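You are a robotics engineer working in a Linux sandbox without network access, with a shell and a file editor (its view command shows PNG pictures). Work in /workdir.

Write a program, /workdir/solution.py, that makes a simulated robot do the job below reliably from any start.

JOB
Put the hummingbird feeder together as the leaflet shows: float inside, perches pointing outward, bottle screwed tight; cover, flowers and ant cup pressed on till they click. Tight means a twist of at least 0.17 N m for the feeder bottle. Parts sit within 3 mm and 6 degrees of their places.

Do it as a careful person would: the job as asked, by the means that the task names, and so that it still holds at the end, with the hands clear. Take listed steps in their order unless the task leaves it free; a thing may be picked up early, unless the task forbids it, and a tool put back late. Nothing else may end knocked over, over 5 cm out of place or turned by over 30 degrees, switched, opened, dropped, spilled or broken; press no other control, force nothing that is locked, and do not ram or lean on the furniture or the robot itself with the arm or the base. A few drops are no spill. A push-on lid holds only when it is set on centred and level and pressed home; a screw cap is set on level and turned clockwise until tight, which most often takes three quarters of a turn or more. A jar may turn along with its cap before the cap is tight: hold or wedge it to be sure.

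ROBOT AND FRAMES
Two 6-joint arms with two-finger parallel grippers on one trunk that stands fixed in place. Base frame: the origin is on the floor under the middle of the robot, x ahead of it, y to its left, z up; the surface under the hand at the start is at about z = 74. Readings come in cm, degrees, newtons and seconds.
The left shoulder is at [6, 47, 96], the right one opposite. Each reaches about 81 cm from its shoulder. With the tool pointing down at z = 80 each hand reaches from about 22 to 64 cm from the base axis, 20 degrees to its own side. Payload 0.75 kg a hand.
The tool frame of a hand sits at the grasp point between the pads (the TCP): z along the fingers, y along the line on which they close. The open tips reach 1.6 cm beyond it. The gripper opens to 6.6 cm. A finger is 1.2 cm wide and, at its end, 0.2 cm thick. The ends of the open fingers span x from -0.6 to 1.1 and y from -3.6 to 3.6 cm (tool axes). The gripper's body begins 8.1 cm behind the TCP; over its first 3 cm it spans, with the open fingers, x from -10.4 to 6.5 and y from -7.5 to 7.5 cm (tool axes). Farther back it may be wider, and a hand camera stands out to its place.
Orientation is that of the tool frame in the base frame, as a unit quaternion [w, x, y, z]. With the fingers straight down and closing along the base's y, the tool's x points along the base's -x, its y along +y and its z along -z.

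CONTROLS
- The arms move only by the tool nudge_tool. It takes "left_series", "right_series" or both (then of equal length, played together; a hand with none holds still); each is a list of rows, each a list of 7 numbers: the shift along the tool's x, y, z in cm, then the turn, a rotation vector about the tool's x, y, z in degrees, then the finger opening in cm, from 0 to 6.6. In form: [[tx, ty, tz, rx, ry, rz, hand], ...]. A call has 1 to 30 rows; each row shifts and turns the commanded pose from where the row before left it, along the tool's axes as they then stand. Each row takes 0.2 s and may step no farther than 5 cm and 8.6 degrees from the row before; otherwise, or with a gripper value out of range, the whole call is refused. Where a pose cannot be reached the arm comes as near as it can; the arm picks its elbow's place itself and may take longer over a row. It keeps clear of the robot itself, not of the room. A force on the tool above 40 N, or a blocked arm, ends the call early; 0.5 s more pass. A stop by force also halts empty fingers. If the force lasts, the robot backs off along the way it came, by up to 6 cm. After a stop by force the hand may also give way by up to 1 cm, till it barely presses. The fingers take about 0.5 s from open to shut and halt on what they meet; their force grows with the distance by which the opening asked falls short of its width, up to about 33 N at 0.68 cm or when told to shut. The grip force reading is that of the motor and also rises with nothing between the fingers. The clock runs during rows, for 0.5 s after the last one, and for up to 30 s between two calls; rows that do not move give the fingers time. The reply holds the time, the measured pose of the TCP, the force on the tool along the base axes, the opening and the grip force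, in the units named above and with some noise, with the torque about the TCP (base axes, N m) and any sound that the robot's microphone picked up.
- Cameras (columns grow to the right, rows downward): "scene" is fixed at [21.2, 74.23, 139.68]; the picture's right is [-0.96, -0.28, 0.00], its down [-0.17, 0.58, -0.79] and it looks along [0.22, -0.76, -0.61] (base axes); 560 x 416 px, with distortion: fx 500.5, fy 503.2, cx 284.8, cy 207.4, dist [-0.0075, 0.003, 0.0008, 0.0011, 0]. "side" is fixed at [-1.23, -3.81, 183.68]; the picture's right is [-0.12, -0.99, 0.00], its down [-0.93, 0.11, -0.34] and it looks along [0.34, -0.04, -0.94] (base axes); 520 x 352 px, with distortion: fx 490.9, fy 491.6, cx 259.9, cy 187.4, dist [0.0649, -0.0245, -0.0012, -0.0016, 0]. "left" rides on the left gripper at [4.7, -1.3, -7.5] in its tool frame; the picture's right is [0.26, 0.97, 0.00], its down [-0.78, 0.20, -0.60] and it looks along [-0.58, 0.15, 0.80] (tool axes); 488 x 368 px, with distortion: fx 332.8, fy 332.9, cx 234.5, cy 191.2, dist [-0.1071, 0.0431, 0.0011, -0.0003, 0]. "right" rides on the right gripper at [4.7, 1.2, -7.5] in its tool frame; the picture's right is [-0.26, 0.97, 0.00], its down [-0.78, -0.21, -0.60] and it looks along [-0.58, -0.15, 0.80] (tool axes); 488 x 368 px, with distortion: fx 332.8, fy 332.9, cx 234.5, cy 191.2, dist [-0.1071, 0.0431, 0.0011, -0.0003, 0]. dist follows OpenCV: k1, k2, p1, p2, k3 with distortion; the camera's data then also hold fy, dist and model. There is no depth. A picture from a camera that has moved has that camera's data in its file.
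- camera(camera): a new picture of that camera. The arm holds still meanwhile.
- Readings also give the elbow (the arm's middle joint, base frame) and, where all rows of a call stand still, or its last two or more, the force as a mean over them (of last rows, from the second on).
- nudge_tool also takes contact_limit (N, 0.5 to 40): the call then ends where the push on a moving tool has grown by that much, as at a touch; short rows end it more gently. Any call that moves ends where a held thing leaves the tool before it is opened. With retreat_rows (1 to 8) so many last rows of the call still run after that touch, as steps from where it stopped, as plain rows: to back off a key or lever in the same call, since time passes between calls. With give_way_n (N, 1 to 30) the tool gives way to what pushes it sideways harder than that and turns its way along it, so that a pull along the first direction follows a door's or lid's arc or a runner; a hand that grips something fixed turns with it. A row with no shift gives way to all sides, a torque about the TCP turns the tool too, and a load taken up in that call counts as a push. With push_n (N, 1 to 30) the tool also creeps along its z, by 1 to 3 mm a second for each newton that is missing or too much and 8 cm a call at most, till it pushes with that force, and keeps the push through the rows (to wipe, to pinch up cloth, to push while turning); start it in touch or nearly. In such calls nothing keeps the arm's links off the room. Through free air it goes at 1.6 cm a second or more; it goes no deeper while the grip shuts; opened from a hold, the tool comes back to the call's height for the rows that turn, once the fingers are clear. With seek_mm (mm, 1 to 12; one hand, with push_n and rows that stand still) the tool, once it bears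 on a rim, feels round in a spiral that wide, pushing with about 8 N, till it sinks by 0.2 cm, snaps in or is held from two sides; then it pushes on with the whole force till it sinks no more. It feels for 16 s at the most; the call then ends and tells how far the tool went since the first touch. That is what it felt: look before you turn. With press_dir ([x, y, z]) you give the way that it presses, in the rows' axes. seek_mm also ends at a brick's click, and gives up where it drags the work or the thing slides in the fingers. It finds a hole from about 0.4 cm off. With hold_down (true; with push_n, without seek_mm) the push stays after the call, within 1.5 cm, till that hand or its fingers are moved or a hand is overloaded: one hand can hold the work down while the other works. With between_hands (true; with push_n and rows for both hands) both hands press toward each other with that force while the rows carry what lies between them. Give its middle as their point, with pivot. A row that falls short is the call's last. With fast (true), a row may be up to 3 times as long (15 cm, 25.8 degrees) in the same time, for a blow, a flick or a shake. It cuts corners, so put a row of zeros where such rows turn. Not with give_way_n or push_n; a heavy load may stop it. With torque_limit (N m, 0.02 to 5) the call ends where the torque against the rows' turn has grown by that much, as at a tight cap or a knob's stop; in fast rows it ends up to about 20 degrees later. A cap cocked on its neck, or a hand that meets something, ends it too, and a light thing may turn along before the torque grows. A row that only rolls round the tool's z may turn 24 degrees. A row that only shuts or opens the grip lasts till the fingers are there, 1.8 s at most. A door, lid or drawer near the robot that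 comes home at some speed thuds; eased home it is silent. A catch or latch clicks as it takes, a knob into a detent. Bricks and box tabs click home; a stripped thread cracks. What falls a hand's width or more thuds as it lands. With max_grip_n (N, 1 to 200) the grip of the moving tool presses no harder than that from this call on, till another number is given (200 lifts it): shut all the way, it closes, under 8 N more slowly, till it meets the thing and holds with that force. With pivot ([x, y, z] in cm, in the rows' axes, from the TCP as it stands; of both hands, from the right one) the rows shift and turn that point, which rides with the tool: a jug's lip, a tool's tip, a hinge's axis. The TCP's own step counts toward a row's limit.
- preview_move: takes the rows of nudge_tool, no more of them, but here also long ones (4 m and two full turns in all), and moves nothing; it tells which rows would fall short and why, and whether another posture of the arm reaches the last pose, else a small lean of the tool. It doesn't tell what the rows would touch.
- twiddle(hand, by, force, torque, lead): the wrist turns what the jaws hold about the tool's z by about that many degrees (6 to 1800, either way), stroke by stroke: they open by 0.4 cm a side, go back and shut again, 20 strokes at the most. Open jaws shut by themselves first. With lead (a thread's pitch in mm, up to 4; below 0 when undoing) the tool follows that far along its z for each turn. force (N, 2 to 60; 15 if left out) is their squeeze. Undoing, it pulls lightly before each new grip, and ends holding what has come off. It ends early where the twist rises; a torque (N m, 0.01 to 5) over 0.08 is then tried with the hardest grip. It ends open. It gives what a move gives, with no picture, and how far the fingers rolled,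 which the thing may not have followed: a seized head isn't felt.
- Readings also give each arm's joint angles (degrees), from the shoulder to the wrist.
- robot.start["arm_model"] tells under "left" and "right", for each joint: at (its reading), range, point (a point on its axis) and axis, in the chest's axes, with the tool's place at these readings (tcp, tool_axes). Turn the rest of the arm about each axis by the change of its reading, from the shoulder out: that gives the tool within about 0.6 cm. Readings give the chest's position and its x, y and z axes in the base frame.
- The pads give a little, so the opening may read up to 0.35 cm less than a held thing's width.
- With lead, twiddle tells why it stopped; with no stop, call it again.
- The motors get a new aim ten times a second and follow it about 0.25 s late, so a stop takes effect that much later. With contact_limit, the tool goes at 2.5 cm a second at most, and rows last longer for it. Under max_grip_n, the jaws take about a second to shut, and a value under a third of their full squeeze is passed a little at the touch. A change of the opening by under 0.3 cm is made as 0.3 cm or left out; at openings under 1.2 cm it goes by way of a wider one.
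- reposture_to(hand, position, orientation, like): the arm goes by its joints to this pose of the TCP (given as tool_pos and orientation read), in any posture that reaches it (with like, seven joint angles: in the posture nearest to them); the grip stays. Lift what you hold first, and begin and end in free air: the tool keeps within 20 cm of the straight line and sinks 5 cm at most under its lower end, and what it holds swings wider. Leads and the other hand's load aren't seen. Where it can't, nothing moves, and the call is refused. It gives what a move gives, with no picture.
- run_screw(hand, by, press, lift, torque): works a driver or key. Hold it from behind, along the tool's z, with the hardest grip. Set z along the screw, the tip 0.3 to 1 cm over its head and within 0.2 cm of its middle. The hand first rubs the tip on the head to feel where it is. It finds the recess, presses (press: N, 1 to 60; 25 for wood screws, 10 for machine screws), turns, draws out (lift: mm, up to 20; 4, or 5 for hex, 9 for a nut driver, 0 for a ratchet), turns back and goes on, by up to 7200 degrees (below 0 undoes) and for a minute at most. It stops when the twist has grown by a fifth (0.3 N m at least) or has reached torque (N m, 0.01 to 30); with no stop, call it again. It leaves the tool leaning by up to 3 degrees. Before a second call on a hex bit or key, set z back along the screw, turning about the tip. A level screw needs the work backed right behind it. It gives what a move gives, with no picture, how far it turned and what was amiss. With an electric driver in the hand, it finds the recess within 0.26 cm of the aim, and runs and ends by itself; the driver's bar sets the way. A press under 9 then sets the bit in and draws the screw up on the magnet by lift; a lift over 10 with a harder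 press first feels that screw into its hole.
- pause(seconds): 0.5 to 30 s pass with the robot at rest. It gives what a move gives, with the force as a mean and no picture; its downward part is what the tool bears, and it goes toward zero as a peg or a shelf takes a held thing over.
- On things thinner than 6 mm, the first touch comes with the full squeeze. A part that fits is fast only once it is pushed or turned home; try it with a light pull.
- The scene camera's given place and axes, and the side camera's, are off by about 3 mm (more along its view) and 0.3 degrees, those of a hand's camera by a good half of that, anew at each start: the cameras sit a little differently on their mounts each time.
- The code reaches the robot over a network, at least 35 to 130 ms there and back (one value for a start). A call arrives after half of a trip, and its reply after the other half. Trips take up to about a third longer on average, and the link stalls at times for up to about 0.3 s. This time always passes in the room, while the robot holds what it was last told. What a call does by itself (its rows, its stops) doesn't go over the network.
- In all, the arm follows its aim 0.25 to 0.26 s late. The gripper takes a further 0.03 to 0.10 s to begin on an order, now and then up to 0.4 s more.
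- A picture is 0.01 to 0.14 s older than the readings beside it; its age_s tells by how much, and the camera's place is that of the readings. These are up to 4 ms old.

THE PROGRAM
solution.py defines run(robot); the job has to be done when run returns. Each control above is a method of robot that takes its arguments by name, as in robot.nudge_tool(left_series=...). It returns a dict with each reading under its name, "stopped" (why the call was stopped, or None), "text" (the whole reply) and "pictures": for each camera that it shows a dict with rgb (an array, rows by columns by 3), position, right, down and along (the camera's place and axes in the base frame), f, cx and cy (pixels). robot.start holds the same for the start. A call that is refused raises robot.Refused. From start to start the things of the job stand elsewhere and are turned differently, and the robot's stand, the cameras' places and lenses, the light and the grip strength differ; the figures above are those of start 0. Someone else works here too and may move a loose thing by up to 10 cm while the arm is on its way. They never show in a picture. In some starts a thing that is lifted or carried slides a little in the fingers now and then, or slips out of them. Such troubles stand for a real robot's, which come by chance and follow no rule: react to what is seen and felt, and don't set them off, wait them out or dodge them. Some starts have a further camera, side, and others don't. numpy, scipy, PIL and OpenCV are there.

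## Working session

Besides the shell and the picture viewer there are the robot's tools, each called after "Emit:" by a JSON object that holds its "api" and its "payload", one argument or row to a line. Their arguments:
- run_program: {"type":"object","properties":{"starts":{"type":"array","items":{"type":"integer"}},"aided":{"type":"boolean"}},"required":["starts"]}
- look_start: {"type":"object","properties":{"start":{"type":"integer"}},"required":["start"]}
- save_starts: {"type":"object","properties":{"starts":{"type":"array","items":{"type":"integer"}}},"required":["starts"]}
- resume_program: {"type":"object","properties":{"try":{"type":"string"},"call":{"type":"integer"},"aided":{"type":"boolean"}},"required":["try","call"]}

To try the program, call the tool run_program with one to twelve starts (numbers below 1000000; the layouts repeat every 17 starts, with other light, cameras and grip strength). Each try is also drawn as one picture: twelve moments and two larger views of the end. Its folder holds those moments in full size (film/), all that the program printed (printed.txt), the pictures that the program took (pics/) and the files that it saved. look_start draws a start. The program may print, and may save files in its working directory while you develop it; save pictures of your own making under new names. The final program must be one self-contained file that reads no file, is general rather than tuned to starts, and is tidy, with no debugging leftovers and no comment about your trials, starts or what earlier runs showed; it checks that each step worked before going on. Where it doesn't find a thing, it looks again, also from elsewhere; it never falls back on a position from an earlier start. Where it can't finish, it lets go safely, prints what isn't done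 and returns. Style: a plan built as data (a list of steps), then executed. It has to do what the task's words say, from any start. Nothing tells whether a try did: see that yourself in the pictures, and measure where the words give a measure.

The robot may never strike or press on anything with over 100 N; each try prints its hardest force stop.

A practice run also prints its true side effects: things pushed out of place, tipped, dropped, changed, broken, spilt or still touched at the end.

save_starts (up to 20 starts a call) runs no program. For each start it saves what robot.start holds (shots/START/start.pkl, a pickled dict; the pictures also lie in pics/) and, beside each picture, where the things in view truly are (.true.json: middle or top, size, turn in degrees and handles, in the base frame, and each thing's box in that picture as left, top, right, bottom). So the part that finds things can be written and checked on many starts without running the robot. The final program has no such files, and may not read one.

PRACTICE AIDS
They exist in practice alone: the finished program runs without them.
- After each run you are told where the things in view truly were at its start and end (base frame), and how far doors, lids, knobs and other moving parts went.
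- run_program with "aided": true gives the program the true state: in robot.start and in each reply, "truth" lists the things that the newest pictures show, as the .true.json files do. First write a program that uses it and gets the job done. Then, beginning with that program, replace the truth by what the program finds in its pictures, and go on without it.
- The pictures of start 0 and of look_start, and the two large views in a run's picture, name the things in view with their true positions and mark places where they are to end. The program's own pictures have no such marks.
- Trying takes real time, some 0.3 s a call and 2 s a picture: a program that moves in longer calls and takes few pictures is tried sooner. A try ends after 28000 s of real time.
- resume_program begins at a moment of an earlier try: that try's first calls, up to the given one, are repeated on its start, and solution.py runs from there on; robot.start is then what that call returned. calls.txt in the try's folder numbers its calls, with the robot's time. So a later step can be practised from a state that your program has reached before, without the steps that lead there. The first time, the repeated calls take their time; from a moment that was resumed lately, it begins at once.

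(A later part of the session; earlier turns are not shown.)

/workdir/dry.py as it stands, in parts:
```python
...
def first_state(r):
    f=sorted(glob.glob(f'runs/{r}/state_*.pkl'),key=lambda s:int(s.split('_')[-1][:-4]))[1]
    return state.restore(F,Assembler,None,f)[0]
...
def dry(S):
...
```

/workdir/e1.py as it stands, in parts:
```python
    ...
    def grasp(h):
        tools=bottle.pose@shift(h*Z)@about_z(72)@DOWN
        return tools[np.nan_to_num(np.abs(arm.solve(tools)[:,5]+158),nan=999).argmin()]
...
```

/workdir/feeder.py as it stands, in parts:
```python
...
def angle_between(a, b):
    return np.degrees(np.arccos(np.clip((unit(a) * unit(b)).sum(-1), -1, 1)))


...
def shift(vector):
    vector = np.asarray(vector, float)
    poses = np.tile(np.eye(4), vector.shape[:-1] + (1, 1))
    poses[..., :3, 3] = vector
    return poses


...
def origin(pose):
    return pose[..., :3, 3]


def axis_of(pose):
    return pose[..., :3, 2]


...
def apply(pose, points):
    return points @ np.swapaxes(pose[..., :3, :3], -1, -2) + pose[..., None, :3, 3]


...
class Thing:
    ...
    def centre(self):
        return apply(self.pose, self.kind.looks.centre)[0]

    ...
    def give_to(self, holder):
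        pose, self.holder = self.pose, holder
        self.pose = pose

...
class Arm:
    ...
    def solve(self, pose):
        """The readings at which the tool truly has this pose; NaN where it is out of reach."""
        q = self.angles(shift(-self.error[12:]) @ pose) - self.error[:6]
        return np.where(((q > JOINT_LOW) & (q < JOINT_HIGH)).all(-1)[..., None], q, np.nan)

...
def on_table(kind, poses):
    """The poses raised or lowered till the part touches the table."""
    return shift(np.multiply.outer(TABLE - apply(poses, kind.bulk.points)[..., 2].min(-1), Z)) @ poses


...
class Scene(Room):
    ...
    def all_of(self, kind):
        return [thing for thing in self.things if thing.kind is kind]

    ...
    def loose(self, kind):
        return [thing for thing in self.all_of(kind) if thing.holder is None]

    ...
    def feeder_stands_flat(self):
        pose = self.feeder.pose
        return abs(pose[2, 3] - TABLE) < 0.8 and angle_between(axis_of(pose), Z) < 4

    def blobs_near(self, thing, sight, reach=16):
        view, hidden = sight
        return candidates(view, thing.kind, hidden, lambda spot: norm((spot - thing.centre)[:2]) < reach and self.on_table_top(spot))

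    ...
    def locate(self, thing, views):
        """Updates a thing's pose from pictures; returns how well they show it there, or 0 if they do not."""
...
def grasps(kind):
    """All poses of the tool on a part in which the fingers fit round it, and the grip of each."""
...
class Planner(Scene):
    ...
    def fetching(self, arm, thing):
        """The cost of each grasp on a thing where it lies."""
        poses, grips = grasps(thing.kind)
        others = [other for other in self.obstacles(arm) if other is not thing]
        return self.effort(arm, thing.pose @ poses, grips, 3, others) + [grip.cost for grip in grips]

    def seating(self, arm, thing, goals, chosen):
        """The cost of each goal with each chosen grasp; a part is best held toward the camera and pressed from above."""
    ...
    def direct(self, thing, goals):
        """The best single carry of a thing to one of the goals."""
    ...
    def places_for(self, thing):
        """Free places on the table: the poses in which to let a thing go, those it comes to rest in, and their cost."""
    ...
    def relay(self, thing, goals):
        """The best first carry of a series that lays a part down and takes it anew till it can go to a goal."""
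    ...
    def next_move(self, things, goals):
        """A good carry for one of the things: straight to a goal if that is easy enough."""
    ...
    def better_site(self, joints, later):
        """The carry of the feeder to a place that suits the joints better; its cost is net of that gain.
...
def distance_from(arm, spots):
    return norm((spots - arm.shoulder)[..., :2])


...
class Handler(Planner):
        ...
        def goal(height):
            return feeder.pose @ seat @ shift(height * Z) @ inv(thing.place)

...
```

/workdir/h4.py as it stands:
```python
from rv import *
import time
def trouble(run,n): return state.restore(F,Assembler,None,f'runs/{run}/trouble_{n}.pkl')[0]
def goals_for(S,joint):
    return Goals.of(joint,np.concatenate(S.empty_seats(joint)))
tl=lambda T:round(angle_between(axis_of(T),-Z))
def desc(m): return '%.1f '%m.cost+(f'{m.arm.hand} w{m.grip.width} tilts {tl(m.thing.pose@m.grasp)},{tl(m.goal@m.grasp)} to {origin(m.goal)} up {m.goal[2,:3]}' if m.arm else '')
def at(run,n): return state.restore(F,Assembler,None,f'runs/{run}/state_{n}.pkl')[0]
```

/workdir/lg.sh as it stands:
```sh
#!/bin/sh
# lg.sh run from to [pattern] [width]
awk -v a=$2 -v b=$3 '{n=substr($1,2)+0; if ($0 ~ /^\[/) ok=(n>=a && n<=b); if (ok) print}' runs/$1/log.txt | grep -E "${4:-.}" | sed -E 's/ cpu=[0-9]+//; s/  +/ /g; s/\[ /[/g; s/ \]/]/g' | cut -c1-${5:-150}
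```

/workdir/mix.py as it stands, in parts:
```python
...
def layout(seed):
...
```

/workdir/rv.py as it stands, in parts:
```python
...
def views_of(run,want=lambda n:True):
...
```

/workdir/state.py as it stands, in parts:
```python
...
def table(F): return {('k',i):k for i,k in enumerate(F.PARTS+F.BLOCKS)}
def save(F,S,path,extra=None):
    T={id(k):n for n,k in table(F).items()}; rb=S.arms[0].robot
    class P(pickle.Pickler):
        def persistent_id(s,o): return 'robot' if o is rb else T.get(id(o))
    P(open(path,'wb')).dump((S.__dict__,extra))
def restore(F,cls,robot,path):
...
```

```bash
cd /workdir && cat src/20_arm.py; cat rv.py dev.py
```

```text
# ---------------------------------------------------------------- the arms

LINKS = [(Z, (0, 0, 0)), (Y, (6, 0, 30)), (Y, (0, 0, 30)), (Z, (0, 0, 0)), (Y, (0, 0, 0)), (Z, (0, 0, 20))]
JOINT_LOW = np.array([-120, -70, 22, -165, 14, -168])
JOINT_HIGH = np.array([120, 66, 160, 165, 120, 168])
DOWN = turn(Y, 180)
PAD = np.array([0.28, 0, 1.55])
STIFFNESS = np.array([5, 4.9, 7.5, 5, 7, 5])
JERKY = np.array([0, 0, 0.5, 0.5, 0, 0.5])
CALIBRATION_SPREAD = np.repeat([2.5, 2.5, 0.15, 0.2, 0.05], 3)


def finger(gap, side, z):
    """Cross-section of a finger at this z of the tool."""
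    root = np.clip((PAD[2] - z) / 6.05, 0, 1)
    across = gap / 2 + np.array([0.25 * root, 0.25 + 2.45 * root])
    return grid(np.linspace(-0.3 - 0.75 * root, 0.87 + 1.25 * root, 3), side * across, [z])


HAND_BODY = np.vstack([
    grid((-3.5, -1, 1.5), np.linspace(-7.5, 7.5, 7), (-10.8, -8.1)),
    grid((3.8, 6.5), (-2.5, 0, 2.5), (-10, -6.5)),
    grid((-10.4, -8.2, -6), (-2.4, 2.4), (-11, -8.5)),
    grid((-13.5, -10, -6), (-2.4, 2.4), (-16, -11.3)),
    grid((-4, 0, 4), (-4, 4), (-23, -20, -17, -14))])


@cache
def finger_points(gap):
    levels = (*np.linspace(1.6, -2, 11), -2.6, -3.4, -4.5, -6.2)
    return np.vstack([finger(gap, side, z) for side in (-1, 1) for z in levels])


class Arm:
    """One arm with its hand camera.

    Joint angles are always those that the motors read. `error` holds what separates them from the
    truth: six joint offsets, the camera's shift and turn on its mount, and a shift of the shoulder.
    """

    def __init__(self, robot, hand):
        self.robot, self.hand = robot, hand
        self.side = 1 if hand == 'left' else -1
        self.shoulder = np.array([6, 47 * self.side, 96.0])
        self.mount = pose_from(np.array([[0.256 * self.side, 0.9666, 0], [-0.776, 0.205 * self.side, -0.5965],
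                                         [-0.5765, 0.1525 * self.side, 0.8026]]), [4.7, -1.25 * self.side, -7.57])
        lens = robot.start['pictures'][hand]
        self.lens = np.array([[lens['f'], 0, lens['cx']], [0, lens['fy'], lens['cy']], [0, 0, 1]])
        self.picture_size = np.array(lens['rgb'].shape[1::-1])
        self.cast = np.ones(3, np.float32)
        self.error, self.strained, self.tip = np.zeros(15), np.zeros(6), PAD
        self.sounds = Counter()
        self.read(robot.start)
        self.opening = min(self.gap, OPEN)
        self.aim = self.q - np.mean(self.play(self.q), 0)

    # kinematics

    def chain(self, q):
        """The nominal frames of the six joints and of the tool."""
        frames = [shift(self.shoulder)]
        for (axis, link), angle in zip(LINKS, np.moveaxis(q, -1, 0)):
            frames.append(frames[-1] @ turn(axis, angle) @ shift(link))
        return frames

    def angles(self, pose):
        """The nominal joint angles for a pose of the tool; NaN where it is out of reach."""
        wrist = origin(pose) - 20 * axis_of(pose) - self.shoulder
        upper, bend, span = np.hypot(6, 30), np.arctan2(6, 30), norm(wrist)
        with np.errstate(invalid='ignore'):
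            lean = np.arctan2(norm(wrist[..., :2]), wrist[..., 2]) - np.arccos((36 + span ** 2) / (2 * upper * span))
            elbow = np.pi - np.arccos((upper ** 2 + 900 - span ** 2) / (60 * upper))
        arm = np.degrees([np.arctan2(wrist[..., 1], wrist[..., 0]), lean - bend, elbow + bend])
        hand = turn(Y, -np.nan_to_num(arm[1] + arm[2])) @ turn(Z, -arm[0]) @ pose
        rest = np.degrees([np.arctan2(hand[..., 1, 2], hand[..., 0, 2]), np.arccos(np.clip(hand[..., 2, 2], -1, 1)),
                           np.arctan2(hand[..., 2, 1], -hand[..., 2, 0])])
        return np.moveaxis(np.concatenate([arm, rest]), 0, -1)

    def tool(self, q):
        return shift(self.error[12:]) @ self.chain(q + self.error[:6])[-1]

    def solve(self, pose):
        """The readings at which the tool truly has this pose; NaN where it is out of reach."""
        q = self.angles(shift(-self.error[12:]) @ pose) - self.error[:6]
        return np.where(((q > JOINT_LOW) & (q < JOINT_HIGH)).all(-1)[..., None], q, np.nan)

    @property
    def pose(self):
        return self.tool(self.q)

    @property
    def rest(self):
        """The posture in which the arm is out of the way."""
        return self.solve(shift([30, 55 * self.side, 102]) @ DOWN)

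    @property
    def eye(self):
        """The camera's pose in the tool's frame."""
        return self.mount @ shift(self.error[6:9]) @ rot(self.error[9:12])

    def error_effects(self, q, point):
        """How each entry of `error` shifts and turns a point that rides with the camera."""
        frames = self.chain(q + self.error[:6])
        camera = frames[-1] @ self.eye
        hinges = [(frame[:3, :3] @ axis, origin(frame)) for frame, (axis, _) in zip(frames, LINKS)]
        hinges += [(axis, origin(camera)) for axis in camera[:3, :3].T]
        turns = [np.r_[np.radians(np.cross(axis, point - at)), axis] for axis, at in hinges]
        shifts = [np.r_[axis, 0, 0, 0] for axis in (*camera[:3, :3].T, X, Y, Z)]
        return np.array(turns[:6] + shifts[:3] + turns[6:] + shifts[3:]).T

    # motion

    @staticmethod
    def play(q):
        """How far each joint rests from its aim after rising and after falling: sag and friction."""
        reach = 30.6 * np.sin(np.radians(q[1] + 11.3)) + 30 * np.sin(np.radians(q[1] + q[2])) - 26
        return (np.array([-0.09, 0.25 + 0.01 * reach, 0.0, -0.13, -0.14, -0.1]),
                np.array([0.09, 1.0 + 0.043 * reach, 0.7, 0.13, 0.14, 0.1]))

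    def read(self, reply):
        w, x, y, z = reply[self.hand + '_orientation']
        tool = pose_from(Rotation.from_quat([x, y, z, w]).as_matrix().T, reply[self.hand + '_tool_pos'])
        self.q = self.angles(tool)
        self.gap = reply[self.hand + '_finger_gap']
        self.force, self.torque = (np.array(reply[self.hand + name]) for name in ('_force', '_ft_torque'))
        self.reply = reply

    def send(self, rows, **options):
        """Plays rows of six numbers with the present finger opening."""
        series = [[float(value) for value in (*row, self.opening)] for row in rows]
        self.read(self.robot.nudge_tool(**{self.hand + '_series': series}, **options))
        self.aim = np.clip(self.aim, *(self.q + self.strained - self.play(self.q)[::-1]))
        self.sounds.update(str(self.reply.get('heard')).split(', '))
        return self.reply

    def insist(self, rows):
        """Plays rows that have to run to their end."""
        reply = self.send(rows)
        if reply['stopped'] or any('out of reach' in key for key in reply):
            self.aim = self.q - np.mean(self.play(self.q), 0)
            raise Trouble(f"the {self.hand} arm was stopped: {reply['stopped'] or 'out of reach'}")

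    def follow(self, path, stride=4.0):
        """Moves through the postures of a path, aiming past each by the play of the joints."""
        aims, at, heading = [self.aim], self.q, np.zeros(6)
        for q in path:
            moving = np.abs(q - at) > 0.03
            heading, at = np.where(moving, np.sign(q - at), heading), np.where(moving, q, at)
            last, aim = aims[-1], np.where(moving, q - np.where(heading > 0, *self.play(q)), aims[-1])
            if not heading[1]:
                aim[1] = q[1] - np.mean(self.play(q), 0)[1]
            poses = self.chain(np.linspace(last, aim, 9))[-1]
            travel = 8 * twist_to(poses[:-1], poses[1:])
            count = max(norm(travel[:, :3]).max() / stride, norm(travel[:, 3:]).max() / 8, np.abs(aim - last).max() / 9)
            aims += list(np.linspace(last, aim, int(count) + 2)[1:])
        poses = self.chain(np.array(aims))[-1]
        steps = inv(poses[:-1]) @ poses[1:]
        rows = np.c_[origin(steps), rotvec(steps)]
        self.strained = np.zeros(6)
        for first in range(0, len(rows), 30):
            self.aim = aims[min(first + 30, len(rows))]
            self.insist(rows[first:first + 30])
        self.aim = np.where(heading != 0, self.q - np.where(heading > 0, *self.play(self.q)), self.aim)

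    def line(self, goal):
        """Postures along the straight way of the tool to a pose."""
        travel = twist_to(self.pose, goal)
        count = int(max(norm(travel[:3]), norm(travel[3:]) / 4)) + 1
        return self.solve(twisted(self.pose, np.outer(np.arange(1, count + 1) / count, travel)))

    def slide(self, goal):
        path = self.line(goal)
        if np.isnan(path).any():
            raise Trouble(f'the {self.hand} arm cannot reach that far')
        self.follow(path)

    def retreat(self, goal):
        """Slides toward a pose as far as the arm reaches."""
        path = self.line(goal)
        if np.isfinite(path[0, 0]):
            self.follow(path[np.isfinite(path[:, 0]).cumprod() > 0])

    def finely(self, goal, spared=JERKY):
        """A posture for a goal close by that spares the joints which move in jerks."""
        q = self.solve(goal)
        if np.isnan(q).any():
            raise Trouble(f'the {self.hand} arm cannot reach that far')
        posture = np.where(np.abs(q - self.q) < spared, self.q, q)
        for joints, axes in (([0, 1, 4], [0, 1, 2]), ([0, 4], [0, 1])):
            tip = apply(self.tool(posture), self.tip)[0]
            slopes, miss = self.error_effects(posture, tip)[np.ix_(axes, joints)], (apply(goal, self.tip)[0] - tip)[axes]
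            posture[joints] += slopes.T @ np.linalg.solve(slopes @ slopes.T + 0.004 * np.eye(len(axes)), miss)
            if not -0.5 < posture[1] - self.q[1] < 0.05:
                break
            posture[1] = self.q[1]
        return posture

    def miss(self, goal):
        return apply(goal, self.tip)[0] - apply(self.pose, self.tip)[0]

    def settle(self, goal, tolerance):
        """Corrects the place of the tip by the readings: sideways to this tolerance, in height only roughly."""
        for _ in range(5):
            miss = self.miss(goal)
            level = -0.2 < miss[2] < 0.35
            if level and norm(miss[:2]) < tolerance:
                return
            self.follow([self.finely(shift(-miss[2] * level * Z) @ goal, 2.5 * JERKY)])

    def aim_at(self, aim):
        poses = self.chain(np.linspace(self.aim, aim, 3))[-1]
        steps = inv(poses[:-1]) @ poses[1:]
        self.insist(np.c_[origin(steps), rotvec(steps)])
        self.aim = aim

    def yielding(self, force, torque):
        """How far the soft joints give under this force and torque at the tip."""
        slopes = self.error_effects(self.q, apply(self.pose, self.tip)[0])[:, :6]
        return np.r_[force * np.degrees(0.01), torque] @ slopes / STIFFNESS

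    def lean(self, goal, force):
        """Aims at a pose close by in such a way that the tool presses down with this light force if it is held there.

        Only the loaded joints are aimed further; a plain aim beyond the pose would tilt the wrist.
        """
        q = self.finely(goal)
        rising, falling = self.play(q)
        resting = np.clip(q - self.aim + self.strained, rising, falling)
        play = np.where(np.abs(q - self.q) < 0.03, resting, np.where(q > self.q, rising, falling))
        play[1] = rising[1]
        self.strained = self.yielding(-force * Z, np.zeros(3))
        self.aim_at(q - play + self.strained)

    def press(self, force, steps=1):
        """Steps toward a straight push of this force: the arm gives way to all else that it feels, except a twist."""
        for _ in range(steps):
            lever = (origin(self.pose) - apply(self.pose, self.tip)[0]) / 100
            change = 0.7 * self.yielding(self.force - force * Z, (self.torque + np.cross(lever, self.force)) * [1, 1, 0])
            self.aim_at(self.aim + change)
            self.strained = self.aim - self.q + np.mean(self.play(self.q), 0)

    def grip(self, opening):
        self.opening = float(np.clip(opening, 0, OPEN))
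        self.send(np.zeros((1, 6)))
"""views of a run made with exp.full: views_of(run, calls) -> Views with the run's calibration"""
from data import *
import state
def views_of(run,want=lambda n:True):
    ns=sorted(int(f.split('_')[-1][:-4]) for f in glob.glob(f'runs/{run}/state_*.pkl')); S,_=state.restore(F,Assembler,None,f'runs/{run}/state_{[n for n in ns if n>0][0]}.pkl')
    arms={a.hand:a for a in S.arms}; files=sorted(f for f in glob.glob(f'runs/{run}/pics/*.png') if not os.path.basename(f).startswith('000')); i=0; out={}
    files.sort(key=lambda f:int(os.path.basename(f).split('_')[0]))
    for n,name,k,q,tag in load(run):
        if name=='camera':
            h=k['camera']; f=files[i]; i+=1
            if want(n):
                import copy; a=copy.copy(arms[h]); v=View(a,dict(q['pictures'][h],rgb=cv2.imread(f)[...,::-1])); v.n=n; out[n]=v
        elif 'left_tool_pos' in q:
            for a in arms.values(): a.read(q)
    return out,S
def logged(run,pattern):
    import re
    return sorted({int(l[1:].split()[0]) for l in open(f'runs/{run}/log.txt') if re.search(pattern,l) and l[0]=='['})
"""development helpers: logging proxy, truth"""
import pickle, time, sys, os, json, numpy as np
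import cv2; cv2.setNumThreads(1)
np.set_printoptions(precision=2,suppress=True,linewidth=200)
class Proxy:
    def __init__(s,robot):
        s.robot=robot; s.start=robot.start; s.Refused=robot.Refused; s.n=0; s.log=[]; s.truth=robot.start.get('truth'); s.clock=robot.start.get('clock',0); s.tag=''
        s.f=open('calls.pkl','wb'); s.t=open('log.txt','w'); s.last=robot.start
    def note(s,*a):
        print(f'[{s.n} t={s.clock:.0f} cpu={time.process_time():.0f}]',*a,file=s.t,flush=True)
    def __getattr__(s,name):
        f=getattr(s.robot,name)
        def call(**k):
            r=f(**k); s.n+=1; s.clock=r.get('clock',s.clock)
            if 'truth' in r and r['truth'] and name=='camera': s.truth=r['truth']
            if 'left_tool_pos' in r: s.last=r
            q={a:b for a,b in r.items() if a!='pictures'}
            q['pictures']={c:{a:b for a,b in p.items() if a!='rgb'} for c,p in r.get('pictures',{}).items()}
            pickle.dump((s.n,name,k,q,s.tag),s.f); s.f.flush(); return r
        return call
def load(run):
    out=[]; f=open(f'/workdir/runs/{run}/calls.pkl','rb')
    while True:
        try: out.append(pickle.load(f))
        except EOFError: return out
NAMES={'feeder base':'base','feeder float':'float','feeder cover':'cover','feeder flower':'flower','feeder perch':'perch','feeder bottle':'bottle','ant cup':'ant cup'}
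def truth_pose(F,t):
    kind={k.name:k for k in F.PARTS}[NAMES[t['name']]]
    R=F.turn(F.Z,t['yaw'])@F.turn(F.Y,t['tilt']); c={'perch':[1.4,0,-.85],'bottle':[0,0,6.35],'ant cup':[0,0,1.9]}.get(kind.name,kind.looks.centre)
    return kind,F.shift(t['centre'])@R@F.shift(-np.array(c,float))
```

```bash
cd /workdir && ls runs/035_start124/*.pkl runs/035_start122/*.pkl | tr '\n' ' '; ./lg.sh 035_start124 170 240 "STEP|MOVE|PRINT|locate|measure|send|grip" 210
```

```text
runs/035_start122/calls.pkl runs/035_start122/state_0.pkl runs/035_start122/state_105.pkl runs/035_start122/state_141.pkl runs/035_start122/state_176.pkl runs/035_start122/state_209.pkl runs/035_start122/state_241.pkl runs/035_start122/state_277.pkl runs/035_start122/state_295.pkl runs/035_start122/state_355.pkl runs/035_start122/state_408.pkl runs/035_start122/state_463.pkl runs/035_start122/state_585.pkl runs/035_start122/state_633.pkl runs/035_start122/state_686.pkl runs/035_start122/state_74.pkl runs/035_start122/trouble_698.pkl runs/035_start122/trouble_719.pkl runs/035_start122/trouble_740.pkl runs/035_start122/trouble_761.pkl runs/035_start124/calls.pkl runs/035_start124/state_0.pkl runs/035_start124/state_117.pkl runs/035_start124/state_172.pkl runs/035_start124/state_228.pkl runs/035_start124/state_390.pkl runs/035_start124/state_71.pkl runs/035_start124/trouble_185.pkl runs/035_start124/trouble_203.pkl runs/035_start124/trouble_219.pkl runs/035_start124/trouble_494.pkl runs/035_start124/trouble_583.pkl runs/035_start124/trouble_688.pkl runs/035_start124/trouble_754.pkl [172 t=252] locate feeder True [-0.07 0.08 0.01 0.03 -0.06 0.09] score 0.95 share 0.92 pts 375 ERR [-0.1 0.1 0.] tilt 0/0
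[172 t=252] locate feeder True [-0. 0. -0. -0.01 0.01 -0.01] score 0.94 share 0.91 pts 372 ERR [-0.1 0.1 0.] tilt 0/0
[172 t=252] locate feeder True [-0. -0. 0. -0. 0.02 -0.02] score 0.95 share 0.92 pts 374 ERR [-0.1 0.1 0.] tilt 0/0
[172 t=252] STEP 3 stand the feeder where the flowers reach it
[172 t=252] MOVE better_site -18.2 feeder left w 3.9 tilts 15 15 from [53.02 8.37 76.52] up [0. 0. 1.] to [51.2 55.4 74.] 
[174 t=264] locate feeder True [-0.05 -0.01 -0.03 -0.12 0.06 0.07] score 0.94 share 0.90 pts 410 ERR [-0.1 0.1 -0.] tilt 0/0
[177 t=267] locate feeder True [-0. 0. -0.04 0.02 0.09 -0.06] score 0.91 share 0.83 pts 622 ERR [-0.1 0.1 -0.1] tilt 0/0
[182 t=272] grip left 3.91 [0.2 -0.3 0.2] 33.3
[184 t=273] measure_held feeder 0.60/192 [-0.08 0.01 0.07 0.12 -0.25 -0.24] ERR [-0.1 0.1 0.] tilt 0/0
[185 t=277] send left 18 {} gap 0.0 F [2.1, -0.2, -0.1] T [0.02, 0.07, 0.0] {'stopped': 'stopped in row 11 (left hand): the held thing left the tool; the commanded pose is now the measured one'}
[185 t=277] PRINT the left arm was stopped: stopped in row 11 (left hand): the held thing left the tool; the commanded pose is now the measured one
[186 t=277] grip left 0.0 [2.4 -0.8 0.7] 25.1
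[189 t=281] locate feeder False [0. 0. -0.54 -3.85 -0.91 -0.] score 0.51 share 0.24 pts 80 ERR [-0.4 9.2 -2.1] tilt 0/6
[189 t=281] locate feeder False [0. 0. 0. 0. 0. -0.] score 0.51 share 0.24 pts 80 ERR [-0.4 9.2 -2.1] tilt 0/6
[191 t=284] locate feeder True [0.51 -10.73 0.02 -0.03 0.09 3.49] score 0.59 share 0.33 pts 88 ERR [0.1 -1.5 -2.1] tilt 0/6
[193 t=289] locate feeder False [0. 0. -0.02 0.04 -0.09 -0.] score 0.45 share 0.13 pts 98 ERR [0.1 -1.5 -2.1] tilt 0/6
[195 t=294] locate feeder False [0. 0. 0. -0. 0. 0.] score 0.46 share 0.11 pts 100 ERR [0.1 -1.5 -2.1] tilt 0/6
[197 t=300] locate feeder False [0. 0. -0. 0. -0. -0.] score 0.50 share 0.15 pts 136 ERR [0.1 -1.5 -2.1] tilt 0/6
[199 t=302] locate feeder False [0. 0. 0. -0. 0. 0.] score 0.48 share 0.10 pts 91 ERR [0.1 -1.5 -2.1] tilt 0/6
[201 t=306] locate feeder False [0. 0. -0. 0. -0. 0.] score 0.46 share 0.12 pts 110 ERR [0.1 -1.5 -2.1] tilt 0/6
[203 t=308] locate feeder False [0. 0. 0. -0. 0. -0.] score 0.49 share 0.15 pts 151 ERR [0.1 -1.5 -2.1] tilt 0/6
[203 t=308] PRINT the feeder is not where it was
[205 t=310] locate feeder False [0. 0. -0. 0. -0. 0.] score 0.51 share 0.22 pts 98 ERR [0.1 -1.5 -2.1] tilt 0/6
[207 t=312] locate feeder False [0. 0. 0. -0. 0. -0.] score 0.53 share 0.22 pts 195 ERR [0.1 -1.5 -2.1] tilt 0/6
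[209 t=317] locate feeder False [0. 0. -0. 0. -0. 0.] score 0.52 share 0.20 pts 178 ERR [0.1 -1.5 -2.1] tilt 0/6
[211 t=320] locate feeder False [0. 0. 0. -0. 0. 0.] score 0.50 share 0.16 pts 157 ERR [0.1 -1.5 -2.1] tilt 0/6
[213 t=323] locate feeder False [0. 0. -0. 0. -0. -0.] score 0.50 share 0.14 pts 136 ERR [0.1 -1.5 -2.1] tilt 0/6
[215 t=327] locate feeder False [0. 0. 0. -0. 0. -0.] score 0.44 share 0.09 pts 84 ERR [0.1 -1.5 -2.1] tilt 0/6
[217 t=329] locate feeder False [0. 0. -0. 0. -0. 0.] score 0.49 share 0.16 pts 135 ERR [0.1 -1.5 -2.1] tilt 0/6
[219 t=330] locate feeder False [0. 0. 0. -0. 0. -0.] score 0.50 share 0.14 pts 122 ERR [0.1 -1.5 -2.1] tilt 0/6
[219 t=330] PRINT the feeder is not where it was
[221 t=332] locate feeder False [0. 0. -0. 0. -0. 0.] score 0.51 share 0.19 pts 91 ERR [0.1 -1.5 -2.1] tilt 0/6
[223 t=336] locate feeder True [-0.06 1.34 1.17 -0.16 0.18 1.4] score 0.55 share 0.22 pts 206 ERR [0.1 -0.1 -0.9] tilt 0/6
[223 t=336] MOVE better_site -6.9 feeder left w 3.9 tilts 15 15 from [58.47 28.66 77.68] up [-0. -0. 1.] to [51.2 55.4 74.] 
[225 t=352] locate feeder False [0. 0. -1.17 0.16 -0.18 0.] score 0.47 share 0.11 pts 51 ERR [0.1 -0.1 -2.1] tilt 0/6
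[228 t=355] locate feeder True [-0.08 1.09 0.36 -0.02 0.11 4.96] score 0.55 share 0.26 pts 108 ERR [-0. 0.9 -1.7] tilt 0/6
[228 t=355] MOVE better_site -4.9 feeder left w 3.9 tilts 15 15 from [58.39 29.74 76.87] up [-0. -0. 1.] to [51.2 55.4 74.] 
[228 t=355] STEP 4 press flower 1 on
[228 t=355] MOVE next_move 0.7 flower left w 2.48 tilts 7 7 from [49.52 25.28 75.23] up [-0. -0. 1.] to [54.1 30.02 76.54] 
[230 t=369] locate flower True [-0. -0.06 -0.09 -0.48 -0.03 -0.55] score 0.97 share 0.97 pts 92 ERR [0.1 -0.1 -0.1] tilt 0/0
[233 t=371] locate flower True [0. 0.04 -0.08 0. -0.28 0.14] score 0.97 share 0.97 pts 211 ERR [0.1 -0. -0.1] tilt 1/0
[235 t=374] grip left 2.31 [0.7 -0.5 0.5] 33.0
[237 t=375] measure_held flower 0.88/80 [-0.02 0.06 0.09 0.5 0.12 -0.02] ERR [0.1 -0. -0.1] tilt 1/1
[239 t=377] measure_held flower 0.83/77 [-0.04 0.05 0.02 0.02 -0.38 0.24] ERR [0. -0. -0.1] tilt 1/2
[239 t=377] locate feeder False [0. 0. -0.36 0.02 -0.11 -0.] score 0.50 share 0.15 pts 43 ERR [-0. 0.9 -2.1] tilt 0/6
```

```bash
cd /workdir && cat > j1.py <<'P'
import os; os.environ['OMP_NUM_THREADS']=os.environ['OPENBLAS_NUM_THREADS']='1'
from h4 import *
run='035_start124'
V,_=views_of(run,lambda n:186<n<226)
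S=trouble(run,185); th=S.feeder
S.move=None; th.give_to(None); th.pose=on_table(th.kind,th.pose); th.lost=True
print(th.centre)
views=[]
for n,v in V.items():
    t0=time.time()
    views=views[-1:]+[v]
    there=S.locate(th,views)
    print(n,there,origin(th.pose),angle_between(axis_of(th.pose),Z),S.feeder_stands_flat(),'%.1fs'%(time.time()-t0))
    if there and len(views)>1: break
    if not there:
        sight=S.sight(v,th)
        there=len(views)>1 and S.locate(th,views[-1:]) or S.blobs_near(th,sight,3)
        views=views if there or S.blobs_near(th,sight) else []
th.lost=False
t0=time.time(); m=S.better_site([FLOWER_IN_COVER],AFTER_FLOWERS); print(desc(m),time.time()-t0)
S=trouble('035_start122',719)
for k in range(3):
    t0=time.time(); m=S.next_move(S.loose(CUP),goals_for(S,CUP_ON_STUD)) if S.loose(CUP) else None; print(S.move and desc(S.move), m and desc(m),time.time()-t0); break
S=at('035_start122',686); S.feeder.lost=False
m=S.next_move(S.loose(CUP),goals_for(S,CUP_ON_STUD)); print(desc(m), m.rest is not None, S.feeder.centre)
P
python j1.py; cat scratch/dry_a.txt
```

```text
[58.07 37.87 77.05]
189 0 [58.03 38.03 74.  ] 0.00011459665254114654 True 0.1s
191 0.8937872743520088 [58.63 28.89 76.01] 5.565683105588409 False 0.3s
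-507.4 left w3.9 tilts 6,0 to [51.2 55.4 74. ] up [0. 0. 1.] 6.4806342124938965
3.3 right w4.6 tilts 15,15 to [31.31 10.17 88.97] up [-0.  0.  1.] None 0.0005006790161132812
6.8 right w4.6 tilts 15,15 to [31.28 10.1  88.94] up [-0.  0.  1.] False [31.28 10.1  76.59]
```

```bash
cd /workdir && ./lg.sh 035_start122 686 765 "STEP|MOVE|PRINT|locate|measure|send|grip" 210; cat > j2.py <<'P'
from h4 import *
S=at('035_start122',686); S.feeder.lost=False
g=goals_for(S,CUP_ON_STUD); m=S.next_move(S.loose(CUP),g); print(desc(m),g.lift)
for h in (0,1,2,3,g.lift,5): print(h,m.arm.solve(shift(h*Z)@m.goal@m.grasp))
print(m.arm.solve(m.goal@m.grasp@shift(-5*Z)))
r=S.relay(m.thing,g); print(desc(r))
P
python j2.py
```

```text
[686 t=947] STEP 16 press the ant cup on
[688 t=948] locate feeder True [0.04 0.06 0.02 -0.03 -0.02 2.26] score 0.89 share 0.85 pts 150 ERR [-0.1 -0.1 0.1] tilt 0/0
[688 t=948] MOVE next_move 3.8 ant cup right w 4.6 tilts 15 15 from [44.51 -17.7 74.93] up [0. 0. 1.] to [31.31 10.17 88.97] 
[691 t=958] locate ant cup True [-0.16 -0.13 0.02 0.88 0.09 -0.19] score 0.93 share 0.88 pts 131 ERR [-0.1 -0.2 0.] tilt 1/0
[694 t=961] locate ant cup True [-0. 0.02 0.02 0.61 0.12 -0.15] score 0.92 share 0.87 pts 284 ERR [-0.1 -0.2 0.] tilt 2/0
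[696 t=964] grip right 4.44 [0.7 0.7 5.2] 32.6
[698 t=965] measure_held ant cup 0.94/148 [0.04 0.04 0.08 -1.39 0.03 -0.14] ERR [-0.1 -0.1 0.1] tilt 0/0
[698 t=965] PRINT the right arm has nowhere to look from
[699 t=966] grip right 4.44 [0.9 -0.8 -1.8] 32.6
[702 t=969] measure_held ant cup 0.92/145 [0.01 -0.01 -0.02 -0.37 -0.26 -0.12] ERR [-0.2 -0.1 0.1] tilt 1/0
[709 t=975] locate ant cup True [0.04 -0.11 0.04 0.21 -0.03 0.01] score 0.93 share 0.88 pts 115 ERR [-0.1 -0.1 0.] tilt 0/0
[709 t=975] MOVE next_move 3.3 ant cup right w 4.6 tilts 15 15 from [45.52 -20.63 74.97] up [0. 0. 1.] to [31.31 10.17 88.97] 
[711 t=977] locate ant cup True [-0.02 0.02 0.03 0.64 -0.36 -0.18] score 0.92 share 0.87 pts 129 ERR [-0.1 -0.1 0.1] tilt 1/0
[714 t=980] locate ant cup True [0. 0.03 0.02 0.86 -0.1 -0.06] score 0.92 share 0.85 pts 279 ERR [-0.1 -0.1 0.1] tilt 2/0
[717 t=983] grip right 4.45 [2.2 2. 2.1] 32.5
[719 t=985] measure_held ant cup 0.89/142 [0.01 0.03 0.07 -1.26 0.27 -0.02] ERR [-0.2 -0.1 0.2] tilt 0/0
[719 t=985] PRINT the right arm has nowhere to look from
[720 t=986] grip right 4.45 [0.8 1.3 -1.6] 33.3
[723 t=988] measure_held ant cup 0.88/141 [-0.03 -0. -0.08 -0.18 0.13 -0.01] ERR [-0.2 -0. 0.1] tilt 2/2
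[730 t=995] locate ant cup True [0.1 -0.31 -0.04 0.19 0.02 0.17] score 0.98 share 0.97 pts 112 ERR [-0.1 -0.2 0.] tilt 2/0
[730 t=995] MOVE next_move 3.3 ant cup right w 4.6 tilts 13 15 from [45.59 -20.92 74.97] up [0.02 0.02 1.] to [31.31 10.17 88.97] 
[732 t=997] locate ant cup True [0. -0.02 -0. -0.07 -0.14 -0.11] score 0.93 share 0.87 pts 137 ERR [-0.1 -0.2 0.] tilt 2/0
[735 t=999] locate ant cup True [0.01 0.01 0.01 -0.09 0.36 -0.21] score 0.92 share 0.86 pts 288 ERR [-0.1 -0.2 0.] tilt 2/0
[738 t=1003] grip right 4.45 [-0.8 -0.9 1.5] 32.4
[740 t=1004] measure_held ant cup 0.88/141 [-0.09 0.05 0.06 -1.28 0.2 -0.09] ERR [-0.1 -0.1 0.1] tilt 1/0
[740 t=1004] PRINT the right arm has nowhere to look from
[741 t=1005] grip right 4.45 [1.2 0.9 -2.2] 33.3
[744 t=1011] measure_held ant cup 0.89/143 [0.01 0.03 0.03 0.21 -0.4 -0.12] ERR [-0.1 -0.2 0.1] tilt 0/0
[751 t=1018] locate ant cup True [0.33 0.05 0.07 0.21 0.21 -0.18] score 0.96 share 0.95 pts 128 ERR [-0.1 -0.2 0.1] tilt 0/0
[751 t=1018] MOVE next_move 3.3 ant cup right w 4.6 tilts 15 15 from [45.82 -22.47 75.] up [0. -0. 1.] to [31.31 10.17 88.97] 
[753 t=1022] locate ant cup True [-0.06 0.04 0.03 0.58 0.71 -0.19] score 0.92 share 0.87 pts 135 ERR [-0.1 -0.2 0.1] tilt 1/0
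[756 t=1025] locate ant cup True [-0. -0. -0.01 1. 0.48 -0.13] score 0.81 share 0.84 pts 282 ERR [-0.1 -0.2 0.1] tilt 2/0
[759 t=1028] grip right 4.44 [-2.4 -1.5 0.2] 33.0
[761 t=1030] measure_held ant cup 0.92/146 [0.07 0.06 0.08 -1.54 -0.84 0.14] ERR [-0.1 -0.1 0.1] tilt 1/0
[761 t=1030] PRINT the right arm has nowhere to look from
6.8 right w4.6 tilts 15,15 to [31.28 10.1  88.94] up [-0.  0.  1.] 3.3
0 [  67.94   51.87   37.17   -5.24   77.35 -149.58]
1 [  67.94   52.01   35.     -5.19   79.37 -149.82]
2 [  67.94   52.34   32.45   -5.15   81.57 -150.07]
3 [  67.94   52.93   29.38   -5.11   84.03 -150.35]
3.3 [  67.94   53.19   28.32   -5.1    84.83 -150.44]
5 [nan nan nan nan nan nan]
[  68.51   48.11   35.06   -5.26   83.25 -149.69]
9.4 right w4.6 tilts 0,0 to [35.48 -0.52 74.  ] up [0. 0. 1.]
```

```bash
cd /workdir && python dry.py 030_start46 033_start32 033_start33 033_start38 033_start40 033_start43 033_start44 033_start47; cat scratch/dry_a.txt
```

```text
030_start46 base 50,1 floL22/22 covL22/22 [-24 L 22/23 ->39,8] floL7/8 floL7/7 floL7/7 floL7/8 perL23/15 perR2/2> perL28/10 perR2/2> perL28/10 perR52/30> perL28/10 botR40/52 screw51 antR21/30> antL23/23> antL0/0 43s
033_start32 base 40,10 floL0/0 covL7/7 floL7/7 floL8/7 floL0/0 floL7/7 [-8 R 30/30 ->47,-35] perR33/5 perR12/12> perR28/10 perL2/2> perR28/10 perR17/17> perL43/44> perR23/15 botL0/0> botR45/45 screw43 antR0/0 52s
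033_start33 base 30,14 floL7/7 covL7/7 floL0/0 floL0/0 floL7/7 floL8/7 [-56 R 23/22 ->48,-37] perR33/5 perR28/10 perR12/12> perR23/15 perL43/44> perR23/15 botR0/0> botR45/45 screw43 antR0/0 38s
033_start38 base 44,-4 floL22/22 covL15/15 [-13 R 15/15 ->38,3] floL7/7 floL8/8 floL7/7 floL7/8 [-39 L 8/8 ->37,-3] perR18/20 perR33/5 perL2/2> perR28/10 perR3/25> perL28/10 botR22/23 screw54 antR0/0 49s
033_start40 base 36,-3 floL7/7 covL7/7 floL7/7 floL23/22 floL7/7 floL7/7 perR23/15 perR2/2> perR28/10 perR12/12> perR28/10 perR7/7> perR28/10 botR37/52 screw54 antR15/15> antR0/0 36s
033_start43 base 40,20 floL0/0 covL0/0 floL0/0 floL7/7 floL7/7 floL30/30 perL28/10 perL38/0 perR38/42> perL23/15 perR30/38> perR40/36> perL33/5 botL22/22 screw43 antR7/7> antL0/0 50s
033_start44 base 44,-4 floL22/23 covL15/15 [-12 R 15/15 ->41,-7] floR23/22 floL15/15 floL30/30 floL38/38 perR28/10 perR23/15 perR38/0 perR12/12> perR28/10 botR45/45 screw53 antR38/21> antR0/0 29s
033_start47 base 30,1 floL0/0 covL7/7 floL7/7 floL0/0 floL7/7 floL38/45> floL45/23 [-28 L 0/0 ->30,7] perR38/0 perR33/5 perR2/2> perL28/10 perR15/15> perL28/10 botR7/8> botR45/45 screw47 antR12/12> antR51/45> antR8/8 53s
033_start45 base 39,2 floL0/0 covL7/7 floL0/0 floL0/0 floL0/0 floL7/7 [-7 L 0/0 ->32,3] perR28/10 perR28/10 perR23/15 botR53/38> perR38/10> perR18/20 botR45/45 screw52 antR7/7 58s
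030_start31 base 38,4 floL0/0 covL0/0 floL7/7 floL7/7 floL0/0 floL7/7 perR28/10 perR33/5 perR2/2> perL23/15 perR2/2> perL23/15 botR22/22 screw53 antR15/15 36s
030_start34 base 46,-6 floL28/45> floR8/8 covL30/30 [-9 L 30/30 ->40,23] floL7/7 floL7/8 floL8/8 floL7/8 [-23 L 30/30 ->44,-8] perR23/15 perR28/10 perR18/20 perL48/10 botR22/23 screw55 antR0/0 36s
030_start35 base 44,11 floL0/0 covL7/7 floL7/7 floL7/7 floL7/7 floL7/7 [-17 L 0/0 ->32,7] perL23/15 perR33/5 perL8/8> perL28/10 perR12/12> perL28/10 botR45/45 screw48 antR15/15 37s
030_start36 base 39,5 floL0/0 covL7/7 [-11 R 15/15 ->32,-0] floL7/8 floL7/8 floL7/8 floL7/8 perR23/15 perR2/2> perR23/15 perR2/2> perR28/10 perR7/7> perR28/10 botR45/45 screw53 antR0/0 35s
030_start37 base 28,12 floL7/7 covL7/7 floL0/0 floL7/7 floL7/7 floL0/0 [-42 L 0/0 ->32,10] perR33/5 perR3/25> perL23/15 perR8/30> perL28/10 perR15/32> perL23/15 botR22/22 screw46 antR15/15 48s
030_start39 base 53,8 floL15/15 covL15/15 [-18 L 15/15 ->54,55] floL7/8 floL7/8 floL8/8 floL7/7 perL23/15 perR2/2> perL28/10 perR2/2> perL28/10 perR38/42> perL28/10 botR45/45> botL38/53 screw49 antR0/0> antL0/0 54s
030_start41 base 46,9 floL0/0 covL0/0 floL7/7 floL7/7 floL7/8 floL7/8 [-13 R 38/37 ->54,-44] perR28/10 perR28/10 perL2/2> perR23/15 perL35/30> perR28/10 botR38/53 screw48 antR0/0 34s
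030_start42 base 41,2 floL0/0 covL7/7 [-13 R 15/15 ->35,2] floL7/8 floL7/7 floL8/8 floL37/45> floL45/23 perR28/10 perR33/5 perL15/15> perL28/10 perR30/38> perR30/46> perR23/15 botR45/45 screw54 antR8/7 42s
```

```bash
cd /workdir && mkdir -p scratch/old && cp scratch/solution_034.py scratch/old/feeder.py && cat > olddry.py <<'P'
import os; os.environ['OMP_NUM_THREADS']=os.environ['OPENBLAS_NUM_THREADS']='1'
import sys, importlib.util
spec=importlib.util.spec_from_file_location('feeder','/workdir/scratch/old/feeder.py'); m=importlib.util.module_from_spec(spec); sys.modules['feeder']=m; spec.loader.exec_module(m)
from dry import *
for r in sys.argv[1:]:
    S=first_state(r); print(r,dry(S),flush=True)
P
(python olddry.py 030_start46 033_start47 030_start34 033_start32 > scratch/od1.txt &) ; python olddry.py 030_start42 033_start33 033_start43 033_start44; sleep 20; cat scratch/od1.txt
```

```text
030_start42 floL0/0 covL7/7 [-13 R 15/15 ->35,2] floL7/8 floL7/7 floL8/8 floL37/45> floL45/23 perR28/10 perR33/5 perL15/15> perL28/10 perR30/38> perR30/46> perR23/15 botR45/45 screw54 antR0/0
033_start33 floL7/7 covL7/7 floL0/0 floL0/0 floL7/7 floL8/7 [-56 R 23/22 ->48,-37] perR33/5 perR28/10 perR12/12> perR23/15 perL43/44> perR23/15 botR0/0> botR45/45 screw43 antR0/0
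033_start43 floL0/0 covL0/0 floL0/0 floL7/7 floL7/7 floL30/30 perL28/10 perL38/0 perR26/26> perL23/15 perR30/38> perR40/36> perL33/5 botL22/22 screw43 antR7/7> antL0/0
033_start44 floL22/23 covL15/15 [-12 R 15/15 ->41,-7] floR23/22 floL15/15 floL30/30 floL38/38 perR28/10 perR23/15 perR38/0 perR12/12> perR28/10 botR45/45 screw53 antR38/21> antR0/0
030_start46 floL22/22 covL22/22 [-24 L 22/23 ->39,8] floL7/8 floL7/7 floL7/7 floL7/8 perL23/15 perR2/2> perL28/10 perR2/2> perL28/10 perR52/30> perL28/10 botR37/53 screw51 antR21/30> antL23/23> antL0/0
033_start47 floL0/0 covL7/7 floL7/7 floL7/7 floL7/8 floL38/45> floL45/23 [-28 L 0/0 ->30,7] perR38/0 perR33/5 perR2/2> perL28/10 perR15/15> perL28/10 botR7/8> botR45/45 screw47 antR12/12> antR51/45> antR8/8
030_start34 floL28/45> floR8/8 covL22/23 [-9 L 30/30 ->40,23] floL7/7 floL7/8 floL8/8 floL7/8 [-23 L 23/23 ->44,-8] perR23/15 perR28/10 perR23/15 perL48/10 botR22/23 screw55 antR0/0
```

```bash
cd /workdir && cat > j3.py <<'P'
from mix import *
import pickle
seed=int(sys.argv[1]); S=layout(seed)
print([(t.kind.name,*t.centre[:2].round().tolist()) for t in S.things], S.table.tolist())
print(dry(S))
print([(t.kind.name,*t.centre[:2].round().tolist()) for t in S.things if t.holder is not S.feeder])
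state.save(F,S,f'scratch/mix_{seed}.pkl')
P
(python j3.py 6 > scratch/j6.txt 2>&1; python j3.py 10 > scratch/j10.txt 2>&1) & python j3.py 48; wait; cat scratch/j6.txt scratch/j10.txt
```

```text
[('base', 37.0, 18.0), ('cover', 35.0, 52.0), ('bottle', 44.0, 1.0), ('ant cup', 56.0, -15.0), ('flower', 42.0, 31.0), ('flower', 52.0, 27.0), ('flower', 29.0, 29.0), ('flower', 60.0, 54.0), ('perch', 27.0, -25.0), ('perch', 43.0, -23.0), ('perch', 55.0, -28.0), ('perch', 63.0, -25.0), ('float', 24.0, 46.0), ('block', 48.0, 44.0), ('block', 44.0, 1.0), ('block', 31.0, -9.0)] [[21.60000000000001, -49.199999999999505], [76.40000000000006, 80.0]]
floL15/15 covL7/7 [-7 L 15/15 ->31,12] floL0/0 floL7/7 floL7/7 floL7/7 perR38/0 perR2/2> perR2/2> perR2/2> perR2/2> perR2/2> perR2/2> perR2/2> perR2/2> !!! endless (set perch 2 in, pointing outward)
[('feeder', 31.0, 12.0), ('bottle', 44.0, 1.0), ('ant cup', 56.0, -15.0), ('perch', 47.0, -9.0), ('perch', 55.0, -28.0), ('perch', 63.0, -25.0), ('block', 48.0, 44.0), ('block', 44.0, 1.0), ('block', 31.0, -9.0)]
[('base', 49.0, 7.0), ('cover', 43.0, 48.0), ('bottle', 59.0, -9.0), ('ant cup', 69.0, -29.0), ('flower', 39.0, 3.0), ('flower', 35.0, 53.0), ('flower', 39.0, 10.0), ('flower', 57.0, 17.0), ('perch', 74.0, -25.0), ('perch', 71.0, -37.0), ('perch', 66.0, -16.0), ('perch', 56.0, -29.0), ('float', 72.0, 47.0), ('block', 59.0, 34.0), ('block', 59.0, -9.0), ('block', 44.0, -18.0)] [[30.400000000000016, -59.59999999999965], [86.80000000000007, 76.40000000000228]]
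floL30/30 covL8/8 floL7/7 floL7/7 floL7/7 floL15/15 [-138 L 8/8 ->39,4] perR28/10 perR26/26> perR38/0 botR52/38> perR37/15> perL38/0 !!! no move for perch (set perch 4 in, pointing outward)
[('feeder', 39.0, 4.0), ('perch', 74.0, -25.0), ('block', 59.0, 34.0), ('block', 59.0, -9.0), ('block', 44.0, -18.0), ('ant cup', 69.0, -29.0), ('bottle', 52.0, -38.0)]
[('base', 39.0, 6.0), ('cover', 31.0, 45.0), ('bottle', 58.0, -29.0), ('ant cup', 50.0, -29.0), ('flower', 43.0, 18.0), ('flower', 25.0, 13.0), ('flower', 44.0, 45.0), ('flower', 36.0, 31.0), ('perch', 42.0, -30.0), ('perch', 40.0, -22.0), ('perch', 32.0, -3.0), ('perch', 46.0, -25.0), ('float', 28.0, 30.0), ('block', 44.0, 34.0), ('block', 42.0, -11.0), ('block', 28.0, -18.0)] [[17.600000000000005, -59.59999999999965], [71.60000000000005, 76.80000000000229]]
floL0/0 covL7/7 floL0/0 floL8/8 floL7/7 floL0/0 perL23/15 perR43/5 perR7/7> perL28/10 perR7/7> perL28/10 botR45/45 !!! no way in (set the bottle into the neck)
[('feeder', 39.0, 6.0), ('bottle', 58.0, -29.0), ('ant cup', 50.0, -29.0), ('block', 44.0, 34.0), ('block', 42.0, -11.0), ('block', 28.0, -18.0)]
```

```bash
cd /workdir && cat > j4.py <<'P'
from mix import *
S,_=state.restore(F,Assembler,None,'scratch/mix_48.pkl')
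g=goals_for(S,PERCH_IN_LUG)
for th in S.loose(PERCH):
    print(th.centre,'direct',desc(S.direct(th,g)),'relay',desc(S.relay(th,g)))
th=S.loose(PERCH)[0]
let_go,resting,pen=S.places_for(th)
print(np.unique(apply(let_go,PERCH.looks.centre)[:,0,:2].round(),axis=0).tolist(), np.unique(pen.round(1)))
poses,grips=grasps(PERCH); firm=np.flatnonzero([gr.firm for gr in grips])
for a in S.arms: print(a.hand,S.seating(a,th,g,firm).min(1))
S,_=state.restore(F,Assembler,None,'scratch/mix_6.pkl')
g=goals_for(S,PERCH_IN_LUG); th=S.loose(PERCH)[0]
for a in S.arms: print(a.hand,S.seating(a,th,g,firm).min(1), S.fetching(a,th).min(), distance_from(a,th.centre))
print(origin(S.leaflet.pose))
S,_=state.restore(F,Assembler,None,'scratch/mix_10.pkl')
print([ (a.q,origin(a.pose)) for a in S.arms], [t.holder for t in S.all_of(BOTTLE)], origin(S.leaflet.pose))
P
python j4.py
```

```text
[47.41 -9.39 74.56] direct inf  relay 11.5 right w1.3 tilts 2,2 to [47.75 -9.96 76.03] up [-0.61  0.    0.79]
[ 55.3  -28.24  74.56] direct inf  relay 10.7 right w1.3 tilts 8,8 to [ 39.75 -11.96  76.03] up [-0.61  0.    0.79]
[ 62.89 -24.53  74.56] direct inf  relay 16.0 right w0.4 tilts 15,15 to [ 39.99 -11.72  76.03] up [-0.61  0.    0.79]
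[[41.0, -11.0], [41.0, -10.0], [41.0, -9.0], [41.0, -8.0], [41.0, 21.0], [41.0, 22.0], [41.0, 23.0], [41.0, 24.0], [42.0, -11.0], [42.0, -10.0], [42.0, -9.0], [42.0, -8.0], [42.0, 21.0], [42.0, 22.0], [42.0, 23.0], [42.0, 24.0], [43.0, -17.0], [43.0, -16.0], [43.0, -15.0], [43.0, -14.0], [43.0, -11.0], [43.0, -10.0], [43.0, -9.0], [43.0, -8.0], [43.0, 21.0], [43.0, 22.0], [43.0, 23.0], [43.0, 24.0], [44.0, -17.0], [44.0, -16.0], [44.0, -15.0], [44.0, -14.0], [44.0, -9.0], [44.0, 23.0], [45.0, -23.0], [45.0, -22.0], [45.0, -21.0], [45.0, -20.0], [45.0, -17.0], [45.0, -16.0], [45.0, -15.0], [45.0, -14.0], [45.0, 17.0], [45.0, 18.0], [45.0, 19.0], [45.0, 20.0], [46.0, -23.0], [46.0, -22.0], [46.0, -21.0], [46.0, -20.0], [46.0, -15.0], [46.0, 17.0], [46.0, 18.0], [46.0, 19.0], [46.0, 20.0], [47.0, -23.0], [47.0, -22.0], [47.0, -21.0], [47.0, -20.0], [47.0, -11.0], [47.0, -10.0], [47.0, -9.0], [47.0, -8.0], [47.0, 17.0], [47.0, 18.0], [47.0, 19.0], [47.0, 20.0], [48.0, -21.0], [48.0, -11.0], [48.0, -10.0], [48.0, -9.0], [48.0, -8.0], [48.0, 19.0], [49.0, -11.0], [49.0, -10.0], [49.0, -9.0], [49.0, -8.0], [50.0, -9.0]] [0.1 0.2 0.5 0.7 0.8 0.9 1.  1.1 1.2 1.4 1.5 1.6 1.8 2.2]
left [0.58 0.62 0.62]
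right [inf inf inf]
left [0.94] inf 99.24629907258296
right [inf] inf 71.82509667579549
[66.4 10.8 74. ]
[(array([ 19.13, -19.83, 118.1 ,  -1.32,  81.61,  19.34]), array([ 30.,  55., 102.])), (array([-18.16, -19.55, 117.75,  -0.08,  80.88, -21.65]), array([ 30., -55., 102.]))] [None] [52.8  9.2 74. ]
```

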